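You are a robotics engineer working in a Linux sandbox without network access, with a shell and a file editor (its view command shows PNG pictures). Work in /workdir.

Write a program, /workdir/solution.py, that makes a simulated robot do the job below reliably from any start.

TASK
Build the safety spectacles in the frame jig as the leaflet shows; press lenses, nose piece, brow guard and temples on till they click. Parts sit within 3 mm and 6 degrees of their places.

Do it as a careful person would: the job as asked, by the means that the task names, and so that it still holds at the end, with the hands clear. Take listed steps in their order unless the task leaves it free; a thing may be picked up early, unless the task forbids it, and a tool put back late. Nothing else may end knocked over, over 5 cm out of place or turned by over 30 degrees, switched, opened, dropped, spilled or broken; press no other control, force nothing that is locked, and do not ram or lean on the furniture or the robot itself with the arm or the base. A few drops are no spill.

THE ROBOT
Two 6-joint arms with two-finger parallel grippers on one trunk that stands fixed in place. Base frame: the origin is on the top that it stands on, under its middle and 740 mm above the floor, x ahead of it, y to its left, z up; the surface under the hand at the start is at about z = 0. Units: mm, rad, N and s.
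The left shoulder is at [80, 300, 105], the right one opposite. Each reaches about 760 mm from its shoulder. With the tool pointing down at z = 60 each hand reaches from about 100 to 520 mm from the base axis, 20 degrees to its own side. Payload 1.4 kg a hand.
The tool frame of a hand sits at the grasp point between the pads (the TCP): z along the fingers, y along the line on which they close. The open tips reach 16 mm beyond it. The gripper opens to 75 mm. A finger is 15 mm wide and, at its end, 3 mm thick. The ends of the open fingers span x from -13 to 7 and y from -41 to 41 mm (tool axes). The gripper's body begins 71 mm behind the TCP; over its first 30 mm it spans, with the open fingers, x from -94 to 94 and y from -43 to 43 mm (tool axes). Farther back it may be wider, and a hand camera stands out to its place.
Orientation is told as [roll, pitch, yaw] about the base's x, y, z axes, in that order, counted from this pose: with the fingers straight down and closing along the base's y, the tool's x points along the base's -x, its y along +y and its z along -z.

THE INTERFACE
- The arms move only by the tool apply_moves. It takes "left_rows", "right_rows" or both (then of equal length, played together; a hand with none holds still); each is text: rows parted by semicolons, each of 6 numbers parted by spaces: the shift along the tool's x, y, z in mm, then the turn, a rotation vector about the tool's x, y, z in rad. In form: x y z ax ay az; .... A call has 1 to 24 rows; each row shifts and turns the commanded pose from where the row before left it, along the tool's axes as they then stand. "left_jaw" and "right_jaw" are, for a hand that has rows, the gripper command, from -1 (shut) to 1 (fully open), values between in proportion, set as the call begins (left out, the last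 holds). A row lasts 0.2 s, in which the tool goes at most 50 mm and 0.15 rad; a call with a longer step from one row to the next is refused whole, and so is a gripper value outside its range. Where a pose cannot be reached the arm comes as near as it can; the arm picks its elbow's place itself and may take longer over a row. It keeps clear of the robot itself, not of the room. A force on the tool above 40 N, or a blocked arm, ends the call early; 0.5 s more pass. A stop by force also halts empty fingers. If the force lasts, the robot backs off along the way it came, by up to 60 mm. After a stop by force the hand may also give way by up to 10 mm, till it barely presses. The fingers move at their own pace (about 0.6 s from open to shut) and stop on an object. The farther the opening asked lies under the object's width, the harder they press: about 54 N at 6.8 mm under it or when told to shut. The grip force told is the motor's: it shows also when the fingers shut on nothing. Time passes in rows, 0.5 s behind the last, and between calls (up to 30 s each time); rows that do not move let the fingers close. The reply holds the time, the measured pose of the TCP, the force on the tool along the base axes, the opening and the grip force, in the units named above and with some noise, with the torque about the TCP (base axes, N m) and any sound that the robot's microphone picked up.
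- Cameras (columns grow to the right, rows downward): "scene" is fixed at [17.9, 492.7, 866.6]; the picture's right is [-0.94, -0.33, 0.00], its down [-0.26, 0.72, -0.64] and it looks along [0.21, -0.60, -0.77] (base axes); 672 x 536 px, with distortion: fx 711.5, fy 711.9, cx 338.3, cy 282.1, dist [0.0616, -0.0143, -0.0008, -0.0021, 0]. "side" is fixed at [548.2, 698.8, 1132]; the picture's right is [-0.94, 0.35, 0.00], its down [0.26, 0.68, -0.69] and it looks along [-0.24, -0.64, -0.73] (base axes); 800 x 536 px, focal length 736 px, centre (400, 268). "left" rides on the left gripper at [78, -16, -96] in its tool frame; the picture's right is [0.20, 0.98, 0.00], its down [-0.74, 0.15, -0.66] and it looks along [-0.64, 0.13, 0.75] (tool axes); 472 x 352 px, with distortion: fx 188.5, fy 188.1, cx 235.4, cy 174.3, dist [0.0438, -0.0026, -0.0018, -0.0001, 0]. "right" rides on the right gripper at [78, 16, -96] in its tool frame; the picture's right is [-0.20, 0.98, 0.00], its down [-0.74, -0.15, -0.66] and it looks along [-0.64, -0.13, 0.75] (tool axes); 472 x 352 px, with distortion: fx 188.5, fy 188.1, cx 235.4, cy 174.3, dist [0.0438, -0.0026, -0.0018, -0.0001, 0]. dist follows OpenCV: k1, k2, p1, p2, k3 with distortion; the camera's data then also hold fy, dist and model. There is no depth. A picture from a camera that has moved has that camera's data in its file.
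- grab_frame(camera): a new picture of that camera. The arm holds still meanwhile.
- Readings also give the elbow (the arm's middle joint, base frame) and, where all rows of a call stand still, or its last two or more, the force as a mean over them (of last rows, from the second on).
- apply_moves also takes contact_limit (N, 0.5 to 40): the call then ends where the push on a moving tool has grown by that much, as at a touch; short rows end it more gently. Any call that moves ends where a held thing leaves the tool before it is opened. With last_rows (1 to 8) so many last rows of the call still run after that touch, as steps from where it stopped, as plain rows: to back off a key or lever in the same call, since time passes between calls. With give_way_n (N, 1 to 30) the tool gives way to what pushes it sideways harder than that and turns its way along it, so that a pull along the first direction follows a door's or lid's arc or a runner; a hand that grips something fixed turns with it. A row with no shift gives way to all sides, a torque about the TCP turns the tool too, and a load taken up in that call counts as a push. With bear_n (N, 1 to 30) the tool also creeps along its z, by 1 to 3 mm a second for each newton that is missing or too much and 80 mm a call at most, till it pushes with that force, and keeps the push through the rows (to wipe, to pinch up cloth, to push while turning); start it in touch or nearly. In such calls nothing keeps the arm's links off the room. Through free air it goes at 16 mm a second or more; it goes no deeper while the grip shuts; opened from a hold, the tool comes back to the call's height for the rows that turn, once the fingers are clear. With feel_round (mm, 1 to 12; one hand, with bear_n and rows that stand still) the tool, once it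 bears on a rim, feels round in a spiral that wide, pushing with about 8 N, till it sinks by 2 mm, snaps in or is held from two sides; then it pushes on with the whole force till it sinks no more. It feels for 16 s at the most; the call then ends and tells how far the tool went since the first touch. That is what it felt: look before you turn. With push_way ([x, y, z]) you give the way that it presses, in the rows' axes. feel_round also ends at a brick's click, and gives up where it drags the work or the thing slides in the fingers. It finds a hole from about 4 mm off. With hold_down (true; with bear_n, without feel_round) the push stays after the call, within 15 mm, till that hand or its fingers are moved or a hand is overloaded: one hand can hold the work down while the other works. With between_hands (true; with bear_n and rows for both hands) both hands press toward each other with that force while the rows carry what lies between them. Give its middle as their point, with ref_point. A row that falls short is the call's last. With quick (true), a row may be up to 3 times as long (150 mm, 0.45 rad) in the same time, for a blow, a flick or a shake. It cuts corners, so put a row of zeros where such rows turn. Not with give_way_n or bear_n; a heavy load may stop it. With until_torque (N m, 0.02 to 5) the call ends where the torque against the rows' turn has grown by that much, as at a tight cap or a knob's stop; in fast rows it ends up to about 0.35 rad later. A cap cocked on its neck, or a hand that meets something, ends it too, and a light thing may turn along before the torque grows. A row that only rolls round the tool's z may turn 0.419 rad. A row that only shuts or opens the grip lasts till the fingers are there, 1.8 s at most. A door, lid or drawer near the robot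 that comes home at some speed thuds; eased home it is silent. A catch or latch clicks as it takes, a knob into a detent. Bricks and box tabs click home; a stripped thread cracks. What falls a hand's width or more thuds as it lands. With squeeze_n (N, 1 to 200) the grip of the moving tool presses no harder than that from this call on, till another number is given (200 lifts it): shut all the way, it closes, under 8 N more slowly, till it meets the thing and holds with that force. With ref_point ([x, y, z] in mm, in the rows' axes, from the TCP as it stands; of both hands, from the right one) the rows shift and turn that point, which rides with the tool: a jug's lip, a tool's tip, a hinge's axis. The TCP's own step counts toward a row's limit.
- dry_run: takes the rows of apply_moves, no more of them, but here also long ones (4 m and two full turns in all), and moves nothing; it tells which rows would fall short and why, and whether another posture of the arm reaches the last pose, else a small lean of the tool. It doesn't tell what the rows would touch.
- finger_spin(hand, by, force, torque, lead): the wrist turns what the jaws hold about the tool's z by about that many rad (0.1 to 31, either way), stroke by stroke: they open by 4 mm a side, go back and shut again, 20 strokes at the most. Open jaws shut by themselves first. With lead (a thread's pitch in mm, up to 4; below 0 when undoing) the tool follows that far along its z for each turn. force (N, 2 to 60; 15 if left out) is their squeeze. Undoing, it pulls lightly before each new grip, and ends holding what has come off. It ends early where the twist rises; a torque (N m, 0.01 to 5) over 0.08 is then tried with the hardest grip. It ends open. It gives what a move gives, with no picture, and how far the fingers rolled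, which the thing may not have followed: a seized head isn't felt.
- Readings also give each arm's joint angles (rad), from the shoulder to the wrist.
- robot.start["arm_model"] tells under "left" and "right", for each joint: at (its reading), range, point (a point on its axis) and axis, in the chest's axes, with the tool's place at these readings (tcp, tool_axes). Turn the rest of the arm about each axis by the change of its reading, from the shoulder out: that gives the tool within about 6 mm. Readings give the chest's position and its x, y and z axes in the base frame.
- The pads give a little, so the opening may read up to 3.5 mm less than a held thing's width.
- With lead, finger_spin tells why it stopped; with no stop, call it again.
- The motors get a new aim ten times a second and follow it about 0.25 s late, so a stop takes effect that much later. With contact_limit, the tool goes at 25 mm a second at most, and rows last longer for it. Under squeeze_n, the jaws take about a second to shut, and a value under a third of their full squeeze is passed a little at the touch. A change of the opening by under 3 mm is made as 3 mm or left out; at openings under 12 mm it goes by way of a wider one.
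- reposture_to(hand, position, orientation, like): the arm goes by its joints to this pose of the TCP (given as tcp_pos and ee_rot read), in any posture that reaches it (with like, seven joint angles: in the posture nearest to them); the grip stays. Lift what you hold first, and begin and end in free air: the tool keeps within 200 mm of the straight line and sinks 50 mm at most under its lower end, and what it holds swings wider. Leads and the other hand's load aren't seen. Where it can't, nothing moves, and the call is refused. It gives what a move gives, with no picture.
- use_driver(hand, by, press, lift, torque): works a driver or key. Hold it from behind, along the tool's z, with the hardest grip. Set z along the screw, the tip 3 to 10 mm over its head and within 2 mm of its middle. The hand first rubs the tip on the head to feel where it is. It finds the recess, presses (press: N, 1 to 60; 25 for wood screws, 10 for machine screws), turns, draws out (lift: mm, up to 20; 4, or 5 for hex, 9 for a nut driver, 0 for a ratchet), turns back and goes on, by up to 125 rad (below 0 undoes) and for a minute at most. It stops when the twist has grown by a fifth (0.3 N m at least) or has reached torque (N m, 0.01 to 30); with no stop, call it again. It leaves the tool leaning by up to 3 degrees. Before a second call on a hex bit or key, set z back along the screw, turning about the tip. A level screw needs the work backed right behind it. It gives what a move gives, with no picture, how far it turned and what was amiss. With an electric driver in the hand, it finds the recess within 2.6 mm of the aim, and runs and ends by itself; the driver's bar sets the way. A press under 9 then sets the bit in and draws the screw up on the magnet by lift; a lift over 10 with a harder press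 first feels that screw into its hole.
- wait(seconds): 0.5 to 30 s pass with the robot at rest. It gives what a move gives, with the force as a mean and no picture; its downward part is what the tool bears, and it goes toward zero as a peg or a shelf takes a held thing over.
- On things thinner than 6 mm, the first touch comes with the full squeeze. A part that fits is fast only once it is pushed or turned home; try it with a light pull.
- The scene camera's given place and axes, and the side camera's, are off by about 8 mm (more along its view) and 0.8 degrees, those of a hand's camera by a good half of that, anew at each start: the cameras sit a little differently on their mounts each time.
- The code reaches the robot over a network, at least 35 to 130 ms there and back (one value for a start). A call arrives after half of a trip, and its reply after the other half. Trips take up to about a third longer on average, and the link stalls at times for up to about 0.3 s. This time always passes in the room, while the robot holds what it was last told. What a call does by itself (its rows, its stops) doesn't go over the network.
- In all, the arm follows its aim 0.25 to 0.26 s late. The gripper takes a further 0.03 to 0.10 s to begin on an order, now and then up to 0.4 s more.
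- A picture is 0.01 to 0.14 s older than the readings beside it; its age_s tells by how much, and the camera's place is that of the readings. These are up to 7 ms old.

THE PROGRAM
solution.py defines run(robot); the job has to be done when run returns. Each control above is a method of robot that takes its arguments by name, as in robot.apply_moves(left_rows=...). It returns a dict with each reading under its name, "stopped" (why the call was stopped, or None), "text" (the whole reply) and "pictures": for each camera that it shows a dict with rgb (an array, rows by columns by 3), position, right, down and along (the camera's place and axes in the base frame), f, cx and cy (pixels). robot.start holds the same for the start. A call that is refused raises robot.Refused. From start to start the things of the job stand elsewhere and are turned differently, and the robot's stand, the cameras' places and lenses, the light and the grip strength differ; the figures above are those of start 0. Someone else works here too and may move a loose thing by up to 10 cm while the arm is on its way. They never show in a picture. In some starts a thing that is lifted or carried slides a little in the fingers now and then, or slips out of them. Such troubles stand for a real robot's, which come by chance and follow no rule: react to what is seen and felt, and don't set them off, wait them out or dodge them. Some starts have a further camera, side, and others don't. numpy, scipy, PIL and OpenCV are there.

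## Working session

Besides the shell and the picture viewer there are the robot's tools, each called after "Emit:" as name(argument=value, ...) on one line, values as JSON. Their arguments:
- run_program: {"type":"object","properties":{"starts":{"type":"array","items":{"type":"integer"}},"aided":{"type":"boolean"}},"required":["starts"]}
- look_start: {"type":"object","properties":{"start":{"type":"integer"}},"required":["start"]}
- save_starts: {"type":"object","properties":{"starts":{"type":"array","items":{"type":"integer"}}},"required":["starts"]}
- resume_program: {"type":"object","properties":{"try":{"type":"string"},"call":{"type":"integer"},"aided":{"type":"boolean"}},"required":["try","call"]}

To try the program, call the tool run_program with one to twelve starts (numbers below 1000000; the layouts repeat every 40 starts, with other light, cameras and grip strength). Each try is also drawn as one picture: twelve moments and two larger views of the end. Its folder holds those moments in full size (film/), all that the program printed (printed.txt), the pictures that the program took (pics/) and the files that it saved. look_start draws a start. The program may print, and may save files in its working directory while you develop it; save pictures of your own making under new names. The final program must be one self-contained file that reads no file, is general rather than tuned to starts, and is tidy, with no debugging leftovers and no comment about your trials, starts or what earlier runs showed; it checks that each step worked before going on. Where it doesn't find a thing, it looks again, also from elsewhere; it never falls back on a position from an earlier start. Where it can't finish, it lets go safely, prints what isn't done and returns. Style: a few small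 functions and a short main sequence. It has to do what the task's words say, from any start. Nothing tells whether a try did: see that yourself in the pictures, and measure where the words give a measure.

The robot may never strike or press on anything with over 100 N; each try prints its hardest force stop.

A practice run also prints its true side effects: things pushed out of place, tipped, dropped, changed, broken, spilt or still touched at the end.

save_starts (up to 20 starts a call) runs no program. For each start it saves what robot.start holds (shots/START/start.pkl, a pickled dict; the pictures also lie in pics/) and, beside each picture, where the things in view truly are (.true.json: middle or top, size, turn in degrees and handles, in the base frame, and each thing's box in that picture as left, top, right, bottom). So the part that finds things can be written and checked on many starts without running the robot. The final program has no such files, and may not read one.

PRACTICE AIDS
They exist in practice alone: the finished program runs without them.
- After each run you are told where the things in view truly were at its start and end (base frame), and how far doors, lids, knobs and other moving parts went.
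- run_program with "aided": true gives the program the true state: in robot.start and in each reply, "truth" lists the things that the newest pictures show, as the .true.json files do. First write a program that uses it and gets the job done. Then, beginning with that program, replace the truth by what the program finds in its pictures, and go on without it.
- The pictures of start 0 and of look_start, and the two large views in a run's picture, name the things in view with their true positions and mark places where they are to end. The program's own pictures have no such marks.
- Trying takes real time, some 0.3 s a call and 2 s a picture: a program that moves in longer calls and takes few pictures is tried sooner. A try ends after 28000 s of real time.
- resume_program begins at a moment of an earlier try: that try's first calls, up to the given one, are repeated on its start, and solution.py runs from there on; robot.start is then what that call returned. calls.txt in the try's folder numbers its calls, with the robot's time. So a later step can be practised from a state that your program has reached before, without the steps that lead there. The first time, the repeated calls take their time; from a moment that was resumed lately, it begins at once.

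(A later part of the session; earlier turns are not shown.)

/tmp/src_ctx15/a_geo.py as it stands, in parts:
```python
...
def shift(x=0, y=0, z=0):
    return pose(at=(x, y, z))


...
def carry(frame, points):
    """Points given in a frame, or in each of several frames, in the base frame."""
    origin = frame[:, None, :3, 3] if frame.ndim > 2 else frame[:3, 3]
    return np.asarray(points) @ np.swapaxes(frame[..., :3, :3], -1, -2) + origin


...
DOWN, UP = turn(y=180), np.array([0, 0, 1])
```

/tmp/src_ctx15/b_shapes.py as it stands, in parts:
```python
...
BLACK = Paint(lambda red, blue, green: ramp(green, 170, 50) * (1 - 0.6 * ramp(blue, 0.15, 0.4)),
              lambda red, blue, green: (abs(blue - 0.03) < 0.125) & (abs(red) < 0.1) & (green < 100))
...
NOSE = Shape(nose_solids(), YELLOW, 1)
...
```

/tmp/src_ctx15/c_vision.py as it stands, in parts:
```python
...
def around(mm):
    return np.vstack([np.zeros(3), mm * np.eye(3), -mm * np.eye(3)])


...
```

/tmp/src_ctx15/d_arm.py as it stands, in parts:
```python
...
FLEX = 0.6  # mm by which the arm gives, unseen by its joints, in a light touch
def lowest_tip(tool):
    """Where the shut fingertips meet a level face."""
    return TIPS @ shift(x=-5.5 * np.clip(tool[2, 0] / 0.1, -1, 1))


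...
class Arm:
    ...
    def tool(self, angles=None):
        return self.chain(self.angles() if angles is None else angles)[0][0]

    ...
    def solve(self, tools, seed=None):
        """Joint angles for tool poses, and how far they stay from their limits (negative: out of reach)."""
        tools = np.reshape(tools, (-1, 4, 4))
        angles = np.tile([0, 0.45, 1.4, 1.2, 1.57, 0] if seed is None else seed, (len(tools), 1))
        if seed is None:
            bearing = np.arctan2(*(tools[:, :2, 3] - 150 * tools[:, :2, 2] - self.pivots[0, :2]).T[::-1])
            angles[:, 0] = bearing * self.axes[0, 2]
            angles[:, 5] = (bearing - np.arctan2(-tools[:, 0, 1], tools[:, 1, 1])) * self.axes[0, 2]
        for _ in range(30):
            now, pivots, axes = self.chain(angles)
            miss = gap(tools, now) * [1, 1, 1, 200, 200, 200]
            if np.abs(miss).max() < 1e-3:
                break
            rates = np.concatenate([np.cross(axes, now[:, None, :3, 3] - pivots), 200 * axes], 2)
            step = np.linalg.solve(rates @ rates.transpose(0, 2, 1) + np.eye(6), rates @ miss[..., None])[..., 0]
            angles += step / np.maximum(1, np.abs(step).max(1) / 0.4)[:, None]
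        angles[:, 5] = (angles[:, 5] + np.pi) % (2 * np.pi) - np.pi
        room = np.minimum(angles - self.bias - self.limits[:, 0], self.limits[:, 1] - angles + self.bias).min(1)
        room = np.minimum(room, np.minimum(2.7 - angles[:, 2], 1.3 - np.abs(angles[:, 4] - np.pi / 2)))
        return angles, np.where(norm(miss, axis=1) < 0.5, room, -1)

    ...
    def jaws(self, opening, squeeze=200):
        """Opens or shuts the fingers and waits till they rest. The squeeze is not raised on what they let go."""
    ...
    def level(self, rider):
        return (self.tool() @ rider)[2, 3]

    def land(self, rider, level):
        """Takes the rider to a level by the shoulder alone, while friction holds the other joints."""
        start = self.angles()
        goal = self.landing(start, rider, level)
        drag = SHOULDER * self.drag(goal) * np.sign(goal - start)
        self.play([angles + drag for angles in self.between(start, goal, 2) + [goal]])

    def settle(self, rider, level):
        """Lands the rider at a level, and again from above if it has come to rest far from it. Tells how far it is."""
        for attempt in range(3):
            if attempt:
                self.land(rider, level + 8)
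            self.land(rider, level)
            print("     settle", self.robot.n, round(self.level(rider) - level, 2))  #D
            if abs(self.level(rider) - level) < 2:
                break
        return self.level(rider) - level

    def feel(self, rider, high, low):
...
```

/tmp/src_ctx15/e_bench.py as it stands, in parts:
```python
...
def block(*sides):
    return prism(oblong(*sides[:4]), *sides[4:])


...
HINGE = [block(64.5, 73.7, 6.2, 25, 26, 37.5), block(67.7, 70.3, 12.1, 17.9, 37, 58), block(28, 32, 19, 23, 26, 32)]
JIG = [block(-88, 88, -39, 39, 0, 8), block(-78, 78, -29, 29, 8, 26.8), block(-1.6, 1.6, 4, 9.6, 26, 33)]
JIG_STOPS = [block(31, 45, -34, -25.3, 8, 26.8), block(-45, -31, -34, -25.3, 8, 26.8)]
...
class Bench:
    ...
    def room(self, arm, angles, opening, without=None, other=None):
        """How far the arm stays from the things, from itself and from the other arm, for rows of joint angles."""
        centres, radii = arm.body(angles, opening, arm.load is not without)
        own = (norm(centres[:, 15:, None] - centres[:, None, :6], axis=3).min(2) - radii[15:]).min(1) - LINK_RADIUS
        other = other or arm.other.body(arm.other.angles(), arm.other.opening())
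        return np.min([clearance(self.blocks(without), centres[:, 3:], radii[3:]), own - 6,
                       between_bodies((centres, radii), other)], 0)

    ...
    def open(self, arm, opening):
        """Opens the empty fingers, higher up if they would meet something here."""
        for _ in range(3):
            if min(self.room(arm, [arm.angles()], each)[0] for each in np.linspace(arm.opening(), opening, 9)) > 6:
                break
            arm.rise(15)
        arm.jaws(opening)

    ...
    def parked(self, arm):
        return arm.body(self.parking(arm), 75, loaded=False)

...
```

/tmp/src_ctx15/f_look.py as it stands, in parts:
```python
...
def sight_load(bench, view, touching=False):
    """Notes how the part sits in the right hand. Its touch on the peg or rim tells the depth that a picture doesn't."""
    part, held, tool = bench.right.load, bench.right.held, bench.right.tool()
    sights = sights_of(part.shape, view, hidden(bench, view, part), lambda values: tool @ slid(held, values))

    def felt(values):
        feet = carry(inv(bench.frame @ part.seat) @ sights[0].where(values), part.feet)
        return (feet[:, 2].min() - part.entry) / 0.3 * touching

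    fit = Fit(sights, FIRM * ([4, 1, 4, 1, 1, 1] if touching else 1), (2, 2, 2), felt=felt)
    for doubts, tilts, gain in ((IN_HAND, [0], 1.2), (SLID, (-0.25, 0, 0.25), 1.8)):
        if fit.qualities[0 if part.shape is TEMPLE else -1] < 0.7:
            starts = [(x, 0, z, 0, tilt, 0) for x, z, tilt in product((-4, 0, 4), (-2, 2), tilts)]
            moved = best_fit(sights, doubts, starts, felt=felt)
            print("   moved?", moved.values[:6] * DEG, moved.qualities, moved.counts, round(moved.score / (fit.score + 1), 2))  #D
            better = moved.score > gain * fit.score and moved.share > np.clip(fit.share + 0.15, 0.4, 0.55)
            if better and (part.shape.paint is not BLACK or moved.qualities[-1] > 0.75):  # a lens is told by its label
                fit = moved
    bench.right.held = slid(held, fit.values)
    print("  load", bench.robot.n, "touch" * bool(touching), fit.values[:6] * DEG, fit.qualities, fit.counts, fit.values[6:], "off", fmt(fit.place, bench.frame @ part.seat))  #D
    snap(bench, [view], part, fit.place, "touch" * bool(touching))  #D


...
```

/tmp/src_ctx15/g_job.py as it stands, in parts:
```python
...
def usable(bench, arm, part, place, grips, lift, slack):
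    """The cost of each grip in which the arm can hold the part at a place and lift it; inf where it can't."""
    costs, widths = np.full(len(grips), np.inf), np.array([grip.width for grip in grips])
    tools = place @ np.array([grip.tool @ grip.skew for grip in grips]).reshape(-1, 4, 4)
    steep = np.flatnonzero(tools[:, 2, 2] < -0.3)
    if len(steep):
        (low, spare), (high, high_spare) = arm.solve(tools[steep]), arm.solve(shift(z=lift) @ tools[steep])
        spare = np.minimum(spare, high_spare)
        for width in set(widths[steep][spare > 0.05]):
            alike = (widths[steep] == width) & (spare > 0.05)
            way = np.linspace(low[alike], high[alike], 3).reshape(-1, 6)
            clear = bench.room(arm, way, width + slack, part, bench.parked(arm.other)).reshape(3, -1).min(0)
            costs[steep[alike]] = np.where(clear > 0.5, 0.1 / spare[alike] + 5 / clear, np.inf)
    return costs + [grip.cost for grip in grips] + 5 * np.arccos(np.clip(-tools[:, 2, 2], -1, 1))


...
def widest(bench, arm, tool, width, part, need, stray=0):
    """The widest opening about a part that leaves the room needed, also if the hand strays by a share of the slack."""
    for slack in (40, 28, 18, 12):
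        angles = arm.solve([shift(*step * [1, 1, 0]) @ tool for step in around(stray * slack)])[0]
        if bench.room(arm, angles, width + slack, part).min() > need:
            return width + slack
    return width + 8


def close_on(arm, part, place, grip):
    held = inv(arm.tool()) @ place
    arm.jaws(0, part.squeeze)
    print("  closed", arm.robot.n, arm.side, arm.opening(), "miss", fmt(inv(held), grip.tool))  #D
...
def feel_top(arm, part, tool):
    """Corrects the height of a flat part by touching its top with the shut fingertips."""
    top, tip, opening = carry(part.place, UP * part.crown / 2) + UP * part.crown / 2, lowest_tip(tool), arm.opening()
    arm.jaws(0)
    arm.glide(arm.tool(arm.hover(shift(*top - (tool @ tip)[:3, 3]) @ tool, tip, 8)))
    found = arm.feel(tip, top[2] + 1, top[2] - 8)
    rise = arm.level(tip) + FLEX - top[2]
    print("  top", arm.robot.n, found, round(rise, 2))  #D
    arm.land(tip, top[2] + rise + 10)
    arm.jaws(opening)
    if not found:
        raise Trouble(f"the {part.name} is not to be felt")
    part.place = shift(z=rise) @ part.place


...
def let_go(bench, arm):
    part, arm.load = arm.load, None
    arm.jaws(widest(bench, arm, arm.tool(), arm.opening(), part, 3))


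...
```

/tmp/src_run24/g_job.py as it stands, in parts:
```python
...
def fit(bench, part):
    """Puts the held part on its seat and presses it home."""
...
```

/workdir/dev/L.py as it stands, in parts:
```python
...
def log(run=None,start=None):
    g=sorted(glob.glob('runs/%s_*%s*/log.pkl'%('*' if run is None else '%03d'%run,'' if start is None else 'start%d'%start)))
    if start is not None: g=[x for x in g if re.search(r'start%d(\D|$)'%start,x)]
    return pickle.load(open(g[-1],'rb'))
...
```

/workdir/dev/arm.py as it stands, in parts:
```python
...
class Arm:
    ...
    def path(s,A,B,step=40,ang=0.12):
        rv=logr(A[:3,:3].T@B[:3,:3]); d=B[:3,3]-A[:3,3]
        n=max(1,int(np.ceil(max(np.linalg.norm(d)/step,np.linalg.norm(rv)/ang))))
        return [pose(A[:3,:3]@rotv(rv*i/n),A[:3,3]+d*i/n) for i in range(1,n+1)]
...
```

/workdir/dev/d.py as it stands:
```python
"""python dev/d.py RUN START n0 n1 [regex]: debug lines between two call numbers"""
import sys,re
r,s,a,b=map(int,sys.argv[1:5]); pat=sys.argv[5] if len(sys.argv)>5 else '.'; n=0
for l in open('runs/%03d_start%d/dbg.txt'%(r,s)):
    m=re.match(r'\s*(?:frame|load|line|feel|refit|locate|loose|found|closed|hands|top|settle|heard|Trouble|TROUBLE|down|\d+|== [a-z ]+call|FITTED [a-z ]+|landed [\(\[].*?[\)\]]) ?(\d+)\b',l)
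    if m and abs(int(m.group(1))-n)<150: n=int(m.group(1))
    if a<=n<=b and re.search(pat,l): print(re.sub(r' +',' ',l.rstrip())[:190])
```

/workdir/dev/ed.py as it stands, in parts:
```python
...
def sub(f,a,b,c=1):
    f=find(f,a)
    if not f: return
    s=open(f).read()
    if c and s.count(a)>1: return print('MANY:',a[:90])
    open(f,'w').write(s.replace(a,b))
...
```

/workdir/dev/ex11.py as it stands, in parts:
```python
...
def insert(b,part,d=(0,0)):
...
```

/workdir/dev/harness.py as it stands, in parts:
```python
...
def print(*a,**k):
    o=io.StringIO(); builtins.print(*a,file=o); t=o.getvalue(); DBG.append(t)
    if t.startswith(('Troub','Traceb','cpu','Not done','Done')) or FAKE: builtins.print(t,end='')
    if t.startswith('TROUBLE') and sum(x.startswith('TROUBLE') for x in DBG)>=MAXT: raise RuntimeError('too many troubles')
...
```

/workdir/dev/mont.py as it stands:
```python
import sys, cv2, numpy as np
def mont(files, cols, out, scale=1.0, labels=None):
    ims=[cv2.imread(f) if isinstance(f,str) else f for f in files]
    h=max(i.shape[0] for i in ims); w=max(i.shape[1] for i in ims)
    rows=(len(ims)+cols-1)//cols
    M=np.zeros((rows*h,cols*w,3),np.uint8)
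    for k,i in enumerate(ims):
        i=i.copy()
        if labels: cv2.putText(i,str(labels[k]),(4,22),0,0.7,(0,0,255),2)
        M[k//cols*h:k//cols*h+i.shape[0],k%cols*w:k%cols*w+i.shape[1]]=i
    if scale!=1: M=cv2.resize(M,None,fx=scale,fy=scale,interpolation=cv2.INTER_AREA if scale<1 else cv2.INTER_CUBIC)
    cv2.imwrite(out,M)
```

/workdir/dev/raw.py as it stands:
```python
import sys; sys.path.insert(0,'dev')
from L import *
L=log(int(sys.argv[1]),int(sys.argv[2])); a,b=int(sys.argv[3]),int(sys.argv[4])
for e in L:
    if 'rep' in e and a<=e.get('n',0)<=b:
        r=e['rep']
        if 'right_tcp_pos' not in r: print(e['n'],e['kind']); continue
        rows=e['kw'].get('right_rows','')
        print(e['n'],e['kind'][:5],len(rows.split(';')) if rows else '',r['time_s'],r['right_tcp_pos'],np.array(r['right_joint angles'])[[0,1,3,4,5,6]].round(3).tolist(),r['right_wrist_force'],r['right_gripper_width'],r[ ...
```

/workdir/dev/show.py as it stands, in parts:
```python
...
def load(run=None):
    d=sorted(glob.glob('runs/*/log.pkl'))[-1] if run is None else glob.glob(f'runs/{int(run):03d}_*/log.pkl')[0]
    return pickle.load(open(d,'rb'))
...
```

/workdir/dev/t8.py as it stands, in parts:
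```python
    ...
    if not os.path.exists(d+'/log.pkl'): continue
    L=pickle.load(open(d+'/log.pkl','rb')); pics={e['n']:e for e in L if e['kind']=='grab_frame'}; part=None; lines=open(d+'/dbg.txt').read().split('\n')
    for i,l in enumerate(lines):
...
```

```bash
cd /workdir; cat > /tmp/o.py <<'E'
import sys; sys.path.insert(0,'dev')
from L import *
out=[]
for d in sorted(glob.glob('runs/03[345]_*')):
    L=pickle.load(open(d+'/log.pkl','rb')); R={e['n']:e['rep'] for e in L if e['kind'] not in('note','start')}
    part=''; top=None; acc=None; nf=0
    for l in open(d+'/dbg.txt'):
        w=l.replace('[',' ').replace(']',' ').split()
        if not w: continue
        if l.startswith('=='): part=' '.join(w[1:3]); top=None
        if w[0]=='pick': nf=0
        if w[0]=='feel': nf+=1
        if w[0]=='top': n=int(w[1]); top=(R[n]['right_joint angles'][3],float(w[3]),nf,R[n]['right_wrist_force'][2]); acc=np.zeros(6)
        if w[0] in('Trouble','pass'): top=None
        if w[0]=='closed' and top: miss=float(w[7])
        if w[0]=='load' and top:
            t=w[2]=='touch'; acc+=np.array(w[2+t:8+t],float)
            if t: out.append((part,*top,miss,acc[0],acc[2],acc[4],d[5:])); top=None
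for k in ('lens','nose'):
    print(k,'elbow top nfeel F miss dx dz dpitch')
    for o in sorted([o for o in out if k in o[0]],key=lambda o:o[1]): print(np.array(o[1:9]),o[-1]) if o[1]<1.0 or abs(o[7])>1.5 else None
    a=np.array([o[1:9] for o in out if k in o[0]]); print(len(a),a.mean(0),a.std(0))
E
python /tmp/o.py 2>&1 | grep -v Warn
```

```text
lens elbow top nfeel F miss dx dz dpitch
[ 0.45  3.22  1.    2.7  -1.83 -1.72  2.2   0.05] 035_start31
[ 0.56  0.77  2.    2.8  -0.1   0.31 -0.4   0.14] 034_start64
[ 0.56  2.8   2.    8.   -0.16  0.46 -0.63  0.57] 033_start64
[0.64 2.11 2.   3.8  1.36 0.1  0.59 0.33] 035_start64
[ 0.64  2.2   2.    3.    0.16  1.16 -0.95  0.83] 033_start65
[ 0.69  1.35  2.    3.8  -0.32  0.55 -1.11 -0.25] 035_start73
[ 0.7   1.15  2.    3.9   2.26 -1.17  1.6  -0.11] 034_start73
[ 0.71  2.52  2.    3.7  -0.4   0.3  -0.25  0.28] 033_start63
[0.79 1.54 2.   2.6  2.13 0.26 0.97 0.1 ] 034_start28
[ 0.81  1.14  2.    3.4  -1.9   0.46 -1.49  0.35] 033_start47
[ 0.83  2.8   2.    3.5  -1.56  0.88 -0.66  0.05] 034_start31
[ 0.85  2.37  2.    4.7  -0.7   0.7  -0.38  0.1 ] 034_start37
[ 0.86  1.56  2.    4.3   3.25 -1.42  2.11  0.68] 034_start54
[ 0.88  2.07  2.    3.   -0.73  0.27 -0.95 -0.11] 033_start54
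[ 0.9   1.27  2.    3.1  -0.5  -0.17 -0.71 -0.15] 033_start55
[0.91 1.81 2.   3.2  1.93 0.04 0.06 0.1 ] 035_start41
[ 0.92  0.91  2.    2.9  -1.41  0.26 -1.5   0.44] 035_start43
[ 0.92  0.86  2.    4.    3.2  -3.25  2.63  0.26] 034_start60
[ 0.93  1.26  2.    1.9   0.47 -0.87  0.3   0.09] 035_start60
[ 0.94  2.99  1.    2.8   0.26  0.45 -0.65  0.33] 033_start56
[ 0.95  2.3   2.    3.7  -0.61  0.67 -0.44  0.42] 033_start52
[ 0.97  2.37  2.    3.5  -1.19  0.55 -2.52  0.11] 033_start65
[ 0.98  2.28  2.    3.4  -1.57  0.54 -1.75  0.06] 035_start45
[ 1.12  1.1   2.    3.6  -0.38  1.85 -2.31 -3.38] 033_start52
[ 1.38 -0.13  2.    1.8  -1.75  2.29 -1.56  1.02] 033_start47
[ 1.39  2.16  2.    3.9  -1.57  0.24 -1.96 -0.29] 035_start27
[ 1.75  1.18  2.    3.8  -0.36 -2.43  1.78 -0.07] 034_start29
53 [ 1.12  1.32  1.96  3.47 -0.03  0.17 -0.45 -0.03] [0.36 0.93 0.27 0.98 1.23 0.98 1.07 1.16]
nose elbow top nfeel F miss dx dz dpitch
[ 0.69 -1.89  3.    3.    1.81  4.88 -3.04  7.44] 035_start64
[ 0.72  0.31  2.    3.2  -0.53  4.91  2.85  0.65] 033_start55
[ 0.74  1.21  2.    2.6   1.07  3.47 -1.55  0.95] 034_start64
[ 1.05 -1.6   3.    2.1   1.06  2.98 -1.56 -0.65] 033_start60
[ 1.06 -1.48  3.    3.   -0.28  1.62 -2.37  0.22] 035_start45
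[ 1.07 -1.58  3.    1.9   1.62 -0.44 -2.16  3.56] 035_start60
[ 1.1  -5.72  4.    2.6   1.05  1.33 -2.3   0.08] 034_start37
[ 1.36 -1.68  3.    5.   -0.11  2.23 -2.65  0.18] 035_start41
[ 1.71 -1.62  3.    2.9  -0.94  2.12 -1.54  0.05] 033_start56
[ 1.73 -0.76  3.    6.2   1.51  1.64 -2.17  0.17] 033_start54
[ 1.77 -0.7   3.    4.3  -0.56  1.79 -1.71  0.17] 035_start73
[ 2.   -2.1   4.    5.4   1.72  3.49 -2.28  0.15] 033_start52
[ 2.09 -1.21  4.    7.2   1.14  4.92 -2.15  0.29] 033_start65
[ 2.22 -3.13  4.    4.3   0.34  2.52 -1.69  0.6 ] 034_start38
[ 2.23 -2.84  4.    4.9   0.58  1.6  -2.38  0.09] 034_start28
[ 2.27  2.03  2.    6.1   1.01  3.22 -3.2   0.11] 034_start29
[ 2.38 -2.48  4.    6.    0.66  2.3  -2.43  0.12] 033_start59
27 [ 1.55 -1.55  3.22  3.89  0.47  2.61 -1.58  0.86] [0.54 1.46 0.68 1.49 0.83 1.43 1.11 1.6 ]
```

```bash
cd /workdir; python dev/d.py 034 60 100 260 'settle|closed|top|load|pick' | cut -c1-170 | head -24; python dev/d.py 034 54 100 260 'settle|closed|top|load|pick' | cut -c1-170 | head -24
```

```text
 pick right lens [5. 0. 2.3] z [-0.06 0.34 -0.94] y [-0.98 -0.17 -0. ] 35.8
 top 121 True 1.82
 settle 128 -4.14
 settle 130 -2.09
 settle 132 2.99
 closed 134 right 34.7 miss [-3.3 -3.28 -1.93 0.37 -0.22 -0.35]
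 pick right lens [5. 0. 3.] z [ 0. -0. -1.] y [-0.99 -0.13 -0. ] 35.8
 top 159 True 1.94
 settle 165 -0.12
 closed 167 right 34.9 miss [ 0.28 -0.58 0.12 -0.39 -0.11 -0.35]
 load 170 [-0.12 0.34 0.23 0.06 0.22 0.07] [0.57 0.99] [ 77 101] [-0.13 -0.34] off [ 0.17 2.14 19.4 0.2 -0.64 -0.51]
 load 173 [-0.12 0.02 0.09 -0.05 0.06 0.04] [0.62 0.99] [ 83 101] [-0.18 -0.33] off [ 0.67 1.72 9.61 0.66 0.85 -0.07]
 load 177 [-0.03 -0.02 0.12 -0.01 0.05 -0.02] [0.6 0.99] [ 80 101] [-0.11 -0.32] off [-1.99 1.33 8.94 0.67 1.51 -0.14]
 load 184 touch [ 0.31 0.11 -0.57 -0.08 0.05 -0.02] [0.61 0.99] [ 81 101] [ 0.1 -0.38] off [ 0.48 -0.56 1.46 -0.8 0.18 0.03]
 pick left lens [-5. 0. 3.] z [-0.03 0.17 -0.98] y [-0.99 -0.17 0. ] 35.8
 top 215 True 0.86
 settle 223 -3.35
 settle 225 -2.97
 settle 227 -3.35
 closed 229 right 34.9 miss [ 1.09 0.87 3.2 -0.56 -0.09 0.52]
 load 232 [-0.95 0.37 -0.45 -0.14 0.03 -0.02] [0.55 1. ] [ 73 102] [-0.16 -0.39] off [-0.99 -1.1 19.08 -0.44 -0.32 0.26]
 load 235 [-0.12 -0.09 0.06 -0.17 0.07 -0.14] [0.72 0.99] [ 96 102] [-0.13 -0.35] off [-0.19 1.26 7.59 0.06 -0.05 1.31]
 load 238 [-0.06 -0. 0.09 -0.16 0.13 -0.13] [0.64 0.97] [ 86 100] [-0.09 -0.3 ] off [-2.07 0.57 7.53 -0.31 0.34 0.26]
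 load 244 touch [-2.12 -0.49 2.93 0.26 0.03 -0.11] [0.61 0.96] [81 99] [ 0.39 -0.24] off [-2.79 1.44 1.94 -0.2 -0.45 0.41]
 pick right lens [5. 0. 3.] z [ 0.02 0.17 -0.99] y [-0.99 0.14 0. ] 35.8
 top 169 True 1.56
 settle 175 -2.03
 settle 177 -2.03
 settle 179 -3.43
 closed 181 right 35.0 miss [ 1.12 1.65 3.25 -0.38 1.19 -0.67]
 load 184 [-0.08 0.35 0.12 0.11 0.21 -0.03] [0.37 0.73] [43 74] [-0.12 -0.13] off [-2.4 -0.74 17.15 -0.35 -0.44 -0.21]
 load 187 [-0.06 0.14 0.17 0.19 0.26 -0.05] [0.26 0.69] [30 71] [-0.27 -0.04] off [-1.73 1.74 8.25 1.3 -0.04 -0.4 ]
 load 189 [-0.04 -0.02 0.09 0.11 0.18 -0.04] [0.28 0.74] [33 75] [-0.19 0. ] off [-0.86 1.57 8.25 1.55 -0.53 -0.39]
 load 192 touch [-1.24 -0.31 1.73 0.1 0.03 -0.05] [0.28 0.68] [33 70] [0.17 0.08] off [-2.09 1.12 2.11 0.48 -1.04 -0.15]
 load 195 [ 0.11 -0.03 -0.07 0.13 -0.02 -0.07] [0.34 0.82] [41 84] [0.22 0.09] off [-1.07 2.15 8.87 1.48 0.46 0.02]
 load 196 [ 0.06 0.04 -0.07 0.1 -0.01 -0.03] [0.35 0.85] [42 87] [0.18 0.11] off [-1.07 2.07 8.74 1.55 0.5 -0.06]
 load 202 touch [-0.7 -0.23 0.85 0.06 -0.21 -0.02] [0.28 0.74] [34 76] [0.35 0.09] off [-0.92 0.47 1.93 0.33 0.09 0.29]
 pick left lens [-5. 0. 3.] z [ 0.02 0.17 -0.98] y [-0.99 0.14 0. ] 35.8
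 top 234 True 1.18
 settle 241 -2.69
 settle 243 0.3
 closed 245 right 34.7 miss [-0.1 0.54 -0.25 -0.02 -1.2 0.24]
 load 248 [-0.31 0.2 -0.15 -0.06 -0.01 -0.07] [0.42 0.46] [59 47] [ 0.01 -0.3 ] off [ 1.52 -2.88 13.93 -0.58 -0.48 0.26]
 load 251 [-0.1 0.08 0.06 -0.13 0.12 0.04] [0.42 0.56] [60 58] [-0.15 -0.25] off [ 0.74 -1.56 8.39 0.58 0.46 0.21]
 load 253 [-0.11 0.05 0.06 -0.09 0.14 -0.21] [0.5 0.42] [71 44] [-0.07 -0.3 ] off [-1.56 1.55 8.31 1.22 0.78 0.26]
 load 258 touch [ 1.22 0.3 -1.25 0.08 -0.04 0.08] [0.55 0.57] [79 58] [ 0.08 -0.3 ] off [ 1.42 -0.55 1.76 0.26 -0.01 1.16]
```

```bash
cd /workdir; python dev/raw.py 34 60 218 231;  python dev/raw.py 34 54 173 183; python dev/raw.py 35 45 125 150 | tail -12
```

```text
218 apply 5 380.1 [298.4, 119.6, 54.8] [1.077, 0.808, 0.958, 1.152, 1.475, -0.663] [0.3, -1.0, 0.6] 74.6   
219 grab_frame
220 apply 4 381.9 [296.8, 122.5, 55.1] [1.077, 0.808, 0.958, 1.145, 1.459, -0.663] [0.3, 0.8, -0.3] 74.6   
221 apply 4 383.3 [297.0, 122.6, 55.0] [1.077, 0.806, 0.96, 1.143, 1.459, -0.663] [1.3, 1.0, -0.9] 74.6   
222 apply 4 384.6 [296.8, 122.3, 54.7] [1.077, 0.806, 0.96, 1.145, 1.457, -0.663] [1.5, 1.2, 1.7] 74.6   
223 apply 6 386.4 [295.1, 119.6, 41.4] [1.077, 0.831, 0.97, 1.143, 1.457, -0.663] [-1.5, -1.9, 0.1] 74.6   
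224 apply 7 388.4 [295.8, 120.4, 49.5] [1.077, 0.815, 0.967, 1.145, 1.459, -0.663] [0.4, 0.9, 0.0] 74.6   
225 apply 4 389.7 [294.6, 119.9, 41.8] [1.079, 0.829, 0.969, 1.143, 1.459, -0.663] [0.1, -1.2, 0.9] 74.6   
226 apply 7 391.7 [295.7, 121.0, 50.8] [1.079, 0.812, 0.967, 1.145, 1.461, -0.661] [1.0, 2.0, 0.1] 74.6   
227 apply 4 393.1 [294.7, 120.5, 41.4] [1.079, 0.833, 0.965, 1.145, 1.457, -0.663] [-1.5, -1.9, -0.1] 74.6   
228 apply 4 394.5 [294.7, 120.6, 41.4] [1.079, 0.833, 0.965, 1.145, 1.459, -0.663] [-1.3, -3.0, 0.8] 34.9   
229 apply 2 395.4 [294.7, 120.7, 41.5] [1.079, 0.833, 0.965, 1.145, 1.459, -0.663] [-1.5, -3.1, 0.2] 34.9   
230 apply 5 397.0 [294.1, 118.8, 61.1] [1.079, 0.848, 0.86, 1.246, 1.457, -0.663] [-1.6, -3.5, -0.8] 34.9   
231 apply 12 400.2 [345.2, -35.8, 61.4] [0.782, 0.424, 1.546, 1.007, 1.456, -0.829] [-0.2, 0.4, 0.4] 34.9   
173 grab_frame
174 apply 4 351.3 [365.5, 52.0, 48.5] [0.86, 0.813, 0.969, 1.192, 1.457, -0.504] [-0.8, -0.1, -0.2] 64.1   
175 apply 5 352.9 [364.3, 50.5, 39.6] [0.86, 0.831, 0.976, 1.19, 1.456, -0.504] [-1.7, -1.2, 0.2] 64.1   
176 apply 7 354.9 [364.7, 51.8, 49.4] [0.86, 0.81, 0.976, 1.19, 1.456, -0.504] [1.2, 1.0, -0.9] 64.1   
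177 apply 5 356.5 [363.2, 51.1, 39.6] [0.862, 0.827, 0.981, 1.187, 1.456, -0.504] [0.1, -1.3, 0.6] 64.1   
178 apply 7 358.5 [363.7, 51.8, 47.5] [0.864, 0.81, 0.979, 1.189, 1.456, -0.504] [2.0, 1.4, 0.6] 64.1   
179 apply 4 360.0 [362.4, 51.5, 38.2] [0.864, 0.831, 0.981, 1.187, 1.456, -0.504] [-2.1, -1.3, -0.5] 64.1   
180 apply 4 361.4 [362.4, 51.6, 38.6] [0.864, 0.831, 0.981, 1.187, 1.456, -0.504] [-0.5, -0.9, 0.3] 35.0   
181 apply 2 362.4 [362.4, 51.7, 38.7] [0.864, 0.831, 0.981, 1.187, 1.456, -0.504] [-1.8, -0.8, -0.3] 35.0   
182 apply 5 364.0 [361.6, 50.1, 62.3] [0.864, 0.836, 0.876, 1.29, 1.456, -0.504] [-2.3, -2.2, -0.3] 35.0   
183 apply 15 368.0 [344.0, -175.4, 56.9] [0.447, 0.194, 1.866, 1.016, 1.407, -1.054] [1.4, -0.3, 0.8] 35.0   
139 apply 4 264.4 [341.2, -128.5, 68.1] [0.614, 0.26, 1.744, 1.068, 1.484, -0.99] [0.4, 0.9, 0.0] 0.0   
140 apply 4 265.8 [354.8, -114.9, 62.6] [0.625, 0.265, 1.759, 0.969, 1.484, -0.979] [0.6, -0.1, 0.6] 0.0   
141 grab_frame
142 apply 4 267.6 [353.9, -112.4, 62.2] [0.623, 0.265, 1.759, 0.967, 1.466, -0.979] [0.5, 0.0, -0.7] 0.0   
143 apply 4 269.0 [352.8, -111.4, 62.0] [0.623, 0.265, 1.759, 0.967, 1.459, -0.979] [0.0, 0.0, 0.3] 0.0   
144 apply 6 270.9 [351.8, -112.3, 53.4] [0.621, 0.291, 1.759, 0.965, 1.456, -0.979] [-0.5, -0.1, 1.1] 0.0   
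145 apply 2 271.9 [351.6, -112.5, 51.0] [0.621, 0.298, 1.759, 0.965, 1.456, -0.979] [-0.5, -1.1, 0.3] 0.0   
146 apply 2 272.9 [351.6, -112.5, 50.8] [0.621, 0.298, 1.761, 0.965, 1.456, -0.979] [-0.2, -0.5, 1.6] 0.0   
147 apply 2 274.0 [351.6, -112.5, 50.5] [0.621, 0.3, 1.759, 0.967, 1.456, -0.979] [-1.6, -1.6, 3.7] 0.0   
148 apply 4 275.4 [351.2, -112.4, 50.4] [0.621, 0.3, 1.759, 0.967, 1.454, -0.979] [0.1, 0.3, 8.3] 0.0   
149 apply 4 276.9 [350.9, -111.9, 49.4] [0.623, 0.302, 1.761, 0.965, 1.454, -0.979] [-0.4, -0.6, 13.6] 0.0   
150 apply 4 278.3 [350.3, -112.2, 47.7] [0.621, 0.307, 1.763, 0.965, 1.452, -0.979] [-1.1, -0.2, 17.7] 0.0  snap 
```

```bash
cd /workdir; cat >> /tmp/o.py <<'E'
a=np.array([o[1:9] for o in out if 'lens' in o[0]]); a=a[np.argsort(a[:,4])]
print(a[:,[0,1,3,4,5,6]].round(1).tolist())
X=np.c_[np.ones(len(a)),a[:,4],a[:,1],a[:,0]]
for j in (5,6):
    c=np.linalg.lstsq(X,a[:,j],rcond=None)[0]; print(c,(a[:,j]-X@c).std(),a[:,j].std())
E
python /tmp/o.py 2>&1 | tail -3
```

```text
[[1.2, 1.4, 3.2, -2.1, -1.5, -0.5], [0.8, 1.1, 3.4, -1.9, 0.5, -1.5], [0.4, 3.2, 2.7, -1.8, -1.7, 2.2], [1.4, -0.1, 1.8, -1.8, 2.3, -1.6], [1.4, 2.2, 3.9, -1.6, 0.2, -2.0], [1.0, 2.3, 3.4, -1.6, 0.5, -1.8], [0.8, 2.8, 3.5, -1.6, 0.9, -0.7], [1.1, 0.6, 2.4, -1.5, -1.0, -0.4], [0.9, 0.9, 2.9, -1.4, 0.3, -1.5], [1.0, 2.4, 3.5, -1.2, 0.6, -2.5], [1.3, 0.9, 2.9, -1.1, -0.1, -0.1], [1.5, -0.0, 3.5, -0.8, 1.2, -1.4], [0.9, 2.1, 3.0, -0.7, 0.3, -1.0], [0.8, 2.4, 4.7, -0.7, 0.7, -0.4], [1.1, 0.1, 2.6, -0.7, 0.5, -1.2], [1.0, 2.3, 3.7, -0.6, 0.7, -0.4], [1.8, 0.5, 2.8, -0.5, 1.0, -0.8], [0.9, 1.3, 3.1, -0.5, -0.2, -0.7], [1.1, 0.4, 3.1, -0.5, 0.5, -0.7], [0.7, 2.5, 3.7, -0.4, 0.3, -0.3], [1.1, 1.1, 3.6, -0.4, 1.8, -2.3], [1.8, 1.2, 3.8, -0.4, -2.4, 1.8], [1.5, 3.0, 2.5, -0.4, 0.1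, -0.8], [1.8, 1.1, 5.3, -0.3, 1.0, -1.0], [0.7, 1.4, 3.8, -0.3, 0.5, -1.1], [1.1, 2.3, 4.3, -0.3, -0.6, 0.4], [1.2, 1.2, 3.9, -0.2, 0.7, -1.3], [1.5, 0.5, 3.7, -0.2, 0.9, -1.5], [0.6, 2.8, 8.0, -0.2, 0.5, -0.6], [1.3, 0.3, 2.8, -0.1, 0.3, -0.2], [0.6, 0.8, 2.8, -0.1, 0.3, -0.4], [1.4, 0.6, 1.9, -0.0, 0.5, -1.0], [1.1, 0.4, 3.9, 0.0, 0.1, -0.7], [1.7, 1.9, 4.3, 0.1, 0.0, -0.1], [1.2, 1.5, 2.9, 0.1, 1.2, -0.8], [0.6, 2.2, 3.0, 0.2, 1.2, -0.9], [0.9, 3.0, 2.8, 0.3, 0.5, -0.6], [1.6, 0.4, 3.6, 0.3, -0.2, -0.1], [2.1, 0.5, 5.6, 0.5, 0.0, 0.1], [0.9, 1.3, 1.9, 0.5, -0.9, 0.3], [1.1, 0.8, 3.4, 0.6, 0.2, -0.5], [1.2, 1.3, 4.0, 0.7, 0.6, -1.0], [1.6, 0.1, 3.8, 0.8, 1.6, -1.0], [1.7, -1.2, 2.9, 1.2, 0.3, -0.1], [1.1, 1.8, 3.6, 1.3, 1.4, -1.5], [0.6, 2.1, 3.8, 1.4, 0.1, 0.6], [1.4, 0.3, 2.4, 1.6, -0.6, 0.5], [1.1, 1.1, 3.8, 1.7, -0.3, -0.5], [0.9, 1.8, 3.2, 1.9, 0.0, 0.1], [0.8, 1.5, 2.6, 2.1, 0.3, 1.0], [0.7, 1.2, 3.9, 2.3, -1.2, 1.6], [0.9, 0.9, 4.0, 3.2, -3.2, 2.6], [0.9, 1.6, 4.3, 3.2, -1.4, 2.1]]
[ 0.14 -0.24 -0.12  0.16] 0.9323066833626226 0.9845390411413383
[-0.38  0.49  0.13 -0.21] 0.8806981555796762 1.0721443397351211
```

```bash
cd /workdir; grep -n "Trouble" runs/034_start31/dbg.txt | head -3; python dev/d.py 034 31 120 200 'refit|settle|closed|top|pick|Trou' | cut -c1-170 | head -24; cat > /tmp/o.py <<'E'
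import sys; sys.path.insert(0,'dev')
from L import *
for d in sorted(glob.glob('runs/03[345]_*')):
    pick=False; out=[]
    for l in open(d+'/dbg.txt'):
        w=l.replace('[',' ').replace(']',' ').split()
        if not w: continue
        if w[0]=='pick': pick=True; k=0
        elif w[0] in('closed','Trouble'): pick=False
        elif w[0]=='refit' and pick:
            v=np.array(w[4:10],float); k+=1
            if k>1 and (norm(v[:2])>4.5 or float(w[10])<.4): out.append((int(w[1]),w[3],v[:3].tolist(),w[10]))
    if out: print(d[5:],out)
E
python /tmp/o.py
```

```text
87:Trouble 158: the right lens is not where it was.
101:Trouble 175: the right lens is not where it was.
 refit 144 right lens [-2.98 -0.68 0.47 0.02 -0.41 -0.09] 0.85 [172 42] -0.04
 refit 144 left lens [-3.07 -0.81 0.5 0.26 -0.04 -0.38] 0.56 [114 2] -0.03
 pick right lens [8. 0. 3.] z [ 0.03 0.17 -0.98] y [-0.99 0.16 -0.01] 35.8
 refit 148 right lens [ 1.71 3.71 0.73 0.3 -0.08 0.63] 0.82 [171 102] -0.09
 top 154 True 4.46
 refit 158 right lens [ 4.41 -0.66 -0. -0. 0.08 -0.16] 0.11 [22 10] 0.0
Trouble 158: the right lens is not where it was.
 refit 161 right lens [ 0.04 0. 0.69 -0.04 -0.12 0.04] 1.0 [194 100] -0.22
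 refit 161 right lens [-1.83 -4.11 0.68 -0.03 -0.13 -0.43] 1.0 [194 100] -0.22
 refit 161 left lens [ -1.95 1.47 0.24 0.15 -0.08 -11.11] 0.54 [105 0] 0.0
 refit 161 left lens [-1.84 -4.12 0.39 0.04 -0.07 -0.78] 0.62 [120 0] 0.0
 pick right lens [8. 0. 3.] z [ 0.03 0.17 -0.98] y [-0.99 0.15 -0. ] 35.8
 refit 166 right lens [ 1.42 3.56 0.75 0.3 -0.15 0.52] 0.82 [172 103] -0.07
 top 171 True 4.11
 refit 175 right lens [ 4.87 -0.53 0. 0.01 0.06 -0.16] 0.1 [20 4] -0.01
Trouble 175: the right lens is not where it was.
 refit 178 right lens [ 0.01 1.08 1.81 0.37 -0.17 -0.02] 0.6 [125 0] 0.0
 refit 178 right lens [ 0.34 0.38 1.79 0.27 -0.14 -0.21] 0.89 [189 86] -0.14
 refit 178 left lens [-0.01 1.02 1.61 0. 0.17 -0.08] 0.51 [108 0] 0.0
 refit 178 left lens [-0.18 -2.64 1.5 0.06 -0.06 -0.76] 0.62 [131 4] 0.02
 pick right lens [8. 0. 2.3] z [ 0.05 0.34 -0.94] y [-0.99 0.15 -0. ] 35.8
 refit 183 right lens [ 0.9 -2.38 0.23 0.07 -0.12 -0.12] 0.77 [161 104] -0.06
 top 189 True 2.19
 refit 193 right lens [-3.34 -2.48 -0.01 -0.08 -0.06 0.03] 0.8 [168 85] -0.33
034_start31 [(158, 'lens', [4.41, -0.66, -0.0], '0.11'), (175, 'lens', [4.87, -0.53, 0.0], '0.1')]
034_start37 [(362, 'piece', [4.57, 5.79, 0.02], '0.95')]
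035_start31 [(139, 'lens', [4.74, 0.13, 0.0], '0.09'), (139, 'lens', [7.23, 14.46, 0.01], '0.23')]
035_start64 [(251, 'piece', [-2.17, -4.55, -0.0], '0.89')]
```

```bash
cd /workdir; cat dev/ed.py; grep -n "def around" -A4 src/*.py; cat > /tmp/e.py <<'E'
import sys; sys.path.insert(0,'dev')
from ed import *
sub('src/e_bench.py','JIG = [block(-88, 88, -39, 39, 0, 8), block(-78, 78, -29, 29, 8, 26.8), block(-1.6, 1.6, 4, 9.6, 26, 33)]',
 'JIG = [block(-98, 98, -47, 47, 0, 7), block(-82, 82, -32, 32, 7, 22), block(-78, 78, -29, 29, 22, 26.8),\n       block(-1.6, 1.6, 4, 9.6, 26, 33)]')
sub('src/d_arm.py','''        room = np.minimum(room, np.minimum(2.7 - angles[:, 2], 1.3 - np.abs(angles[:, 4] - np.pi / 2)))
''','''        room = np.minimum(room, ([1.13, 1.3] - np.abs(angles[:, [2, 4]] - np.pi / 2)).min(1))  # neither folded nor taut
''')
sub('src/d_arm.py','''        """Lands the rider at a level, and again from above if it has come to rest far from it. Tells how far it is."""
        for attempt in range(3):
            if attempt:
                self.land(rider, level + 8)
            self.land(rider, level)
            print("     settle", self.robot.n, round(self.level(rider) - level, 2))  #D
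            if abs(self.level(rider) - level) < 2:
                break
        return self.level(rider) - level
''','''        """Lands the rider at a level, and again from above, with an allowance, if it has come to rest far from it."""
        aim = level
        for attempt in range(4):
            if attempt:
                self.land(rider, level + 8)
            self.land(rider, aim)
            print("     settle", self.robot.n, round(self.level(rider) - level, 2))  #D
            if abs(self.level(rider) - level) < 1.6 + attempt / 5:
                break
            aim -= np.clip(self.level(rider) - level, -3, 3) / 2
''')
sub('src/g_job.py','''            way = np.linspace(low[alike], high[alike], 3).reshape(-1, 6)
            clear = bench.room(arm, way, width + slack, part, bench.parked(arm.other)).reshape(3, -1).min(0)
''','''            way, other = np.linspace(low[alike], high[alike], 3).reshape(-1, 6), bench.parked(arm.other)
            clear = np.minimum(bench.room(arm, way, width + slack, part, other).reshape(3, -1).min(0),
                               bench.room(arm, low[alike], width + 2, part, other) + 0.5)
''')
sub('src/g_job.py','''    """The widest opening about a part that leaves the room needed, also if the hand strays by a share of the slack."""
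    for slack in (40, 28, 18, 12):
        angles = arm.solve([shift(*step * [1, 1, 0]) @ tool for step in around(stray * slack)])[0]
        if bench.room(arm, angles, width + slack, part).min() > need:
            return width + slack
    return width + 8
''','''    """The widest opening about a part that leaves the room needed, also if the hand strays by a share of the slack.

    Nothing may lie between the fingers and the part. After picks that failed, the opening is kept narrower.
    """
    for slack in (40, 28, 18, 12)[np.clip(part.misses - 1, 0, 2):]:
        angles = arm.solve([shift(*step * [1, 1, 0]) @ tool for step in around(stray * slack)])[0]
        sweep = [bench.room(arm, angles[:1], width + each, part)[0] for each in range(12, slack, 7)]
        if bench.room(arm, angles, width + slack, part).min() > need and min(sweep, default=1) > 0:
            return width + slack
    return width + 8
''')
sub('src/g_job.py','''    top, tip, opening = carry(part.place, UP * part.crown / 2) + UP * part.crown / 2, lowest_tip(tool), arm.opening()
    arm.jaws(0)
''','''    top, tip, opening = carry(part.place, UP * part.crown / 2) + UP * part.crown / 2, lowest_tip(tool), arm.opening()
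    aside = ((tool @ tip)[:3, 3] - top) * [1, 1, 0]
    top += aside * min(1, 6 / norm(aside)) * (part.shape is not NOSE)  # a lens pressed farther out would tip over
    arm.jaws(0)
''')
sub('src/g_job.py','''    rise = arm.level(tip) + FLEX - top[2]
''','''    rise = arm.level(tip) + FLEX + 1.5 * (part.shape is NOSE) - top[2]  # the nose piece is soft
''')
sub('src/g_job.py','''    part, arm.load = arm.load, None
    arm.jaws(widest(bench, arm, arm.tool(), arm.opening(), part, 3))
''','''    part, arm.load, width = arm.load, None, arm.opening()
    opening = min(widest(bench, arm, arm.tool(), width, part, 3), 75)
    arm.jaws(opening)
    if arm.opening() < opening - 1.2:  # the fingers are wedged between things and would lift them
        arm.jaws(max(arm.opening() - 3.2, width + 1))
''')
sub('src/f_look.py','''            if better and (part.shape.paint is not BLACK or moved.qualities[-1] > 0.75):  # a lens is told by its label
''','''            labelled = moved.qualities[-1] > np.clip(fit.qualities[-1] + 0.3, 0.55, 0.75)
            if better and (labelled or part.shape.paint is not BLACK):  # a lens is told by its label
''')
E
python /tmp/e.py; grep -n "settle(" src/*.py; sed -i 's/JIG\[2:\]/JIG[3:]/' dev/sn.py
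```

```text
import glob
def find(f,a):
    fs=[f] if '/' in f else ['/workdir/src/'+f+'.py']+sorted(glob.glob('/workdir/src/*.py'))
    for f in fs:
        if a in open(f).read(): return f
    print('NOT FOUND:',a[:90])
def sub(f,a,b,c=1):
    f=find(f,a)
    if not f: return
    s=open(f).read()
    if c and s.count(a)>1: return print('MANY:',a[:90])
    open(f,'w').write(s.replace(a,b))
def between(f,a,b,new):
    """replace from marker a up to (not including) marker b; b=None -> to the end"""
    f=find(f,a)
    if not f: return
    s=open(f).read(); i=s.index(a); j=len(s) if b is None else s.find(b,i+1)
    if j<0: return print('NO END:',b[:90])
    open(f,'w').write(s[:i]+new+s[j:])
src/c_vision.py:169:def around(mm):
src/c_vision.py-170-    return np.vstack([np.zeros(3), mm * np.eye(3), -mm * np.eye(3)])
src/c_vision.py-171-
src/c_vision.py-172-
src/c_vision.py-173-def best_fit(sights, doubts, starts, **options):
src/d_arm.py:271:    def settle(self, rider, level):
src/g_job.py:104:        arm.settle(TIPS, (part.place @ grip.tool @ TIPS)[2, 3])
```

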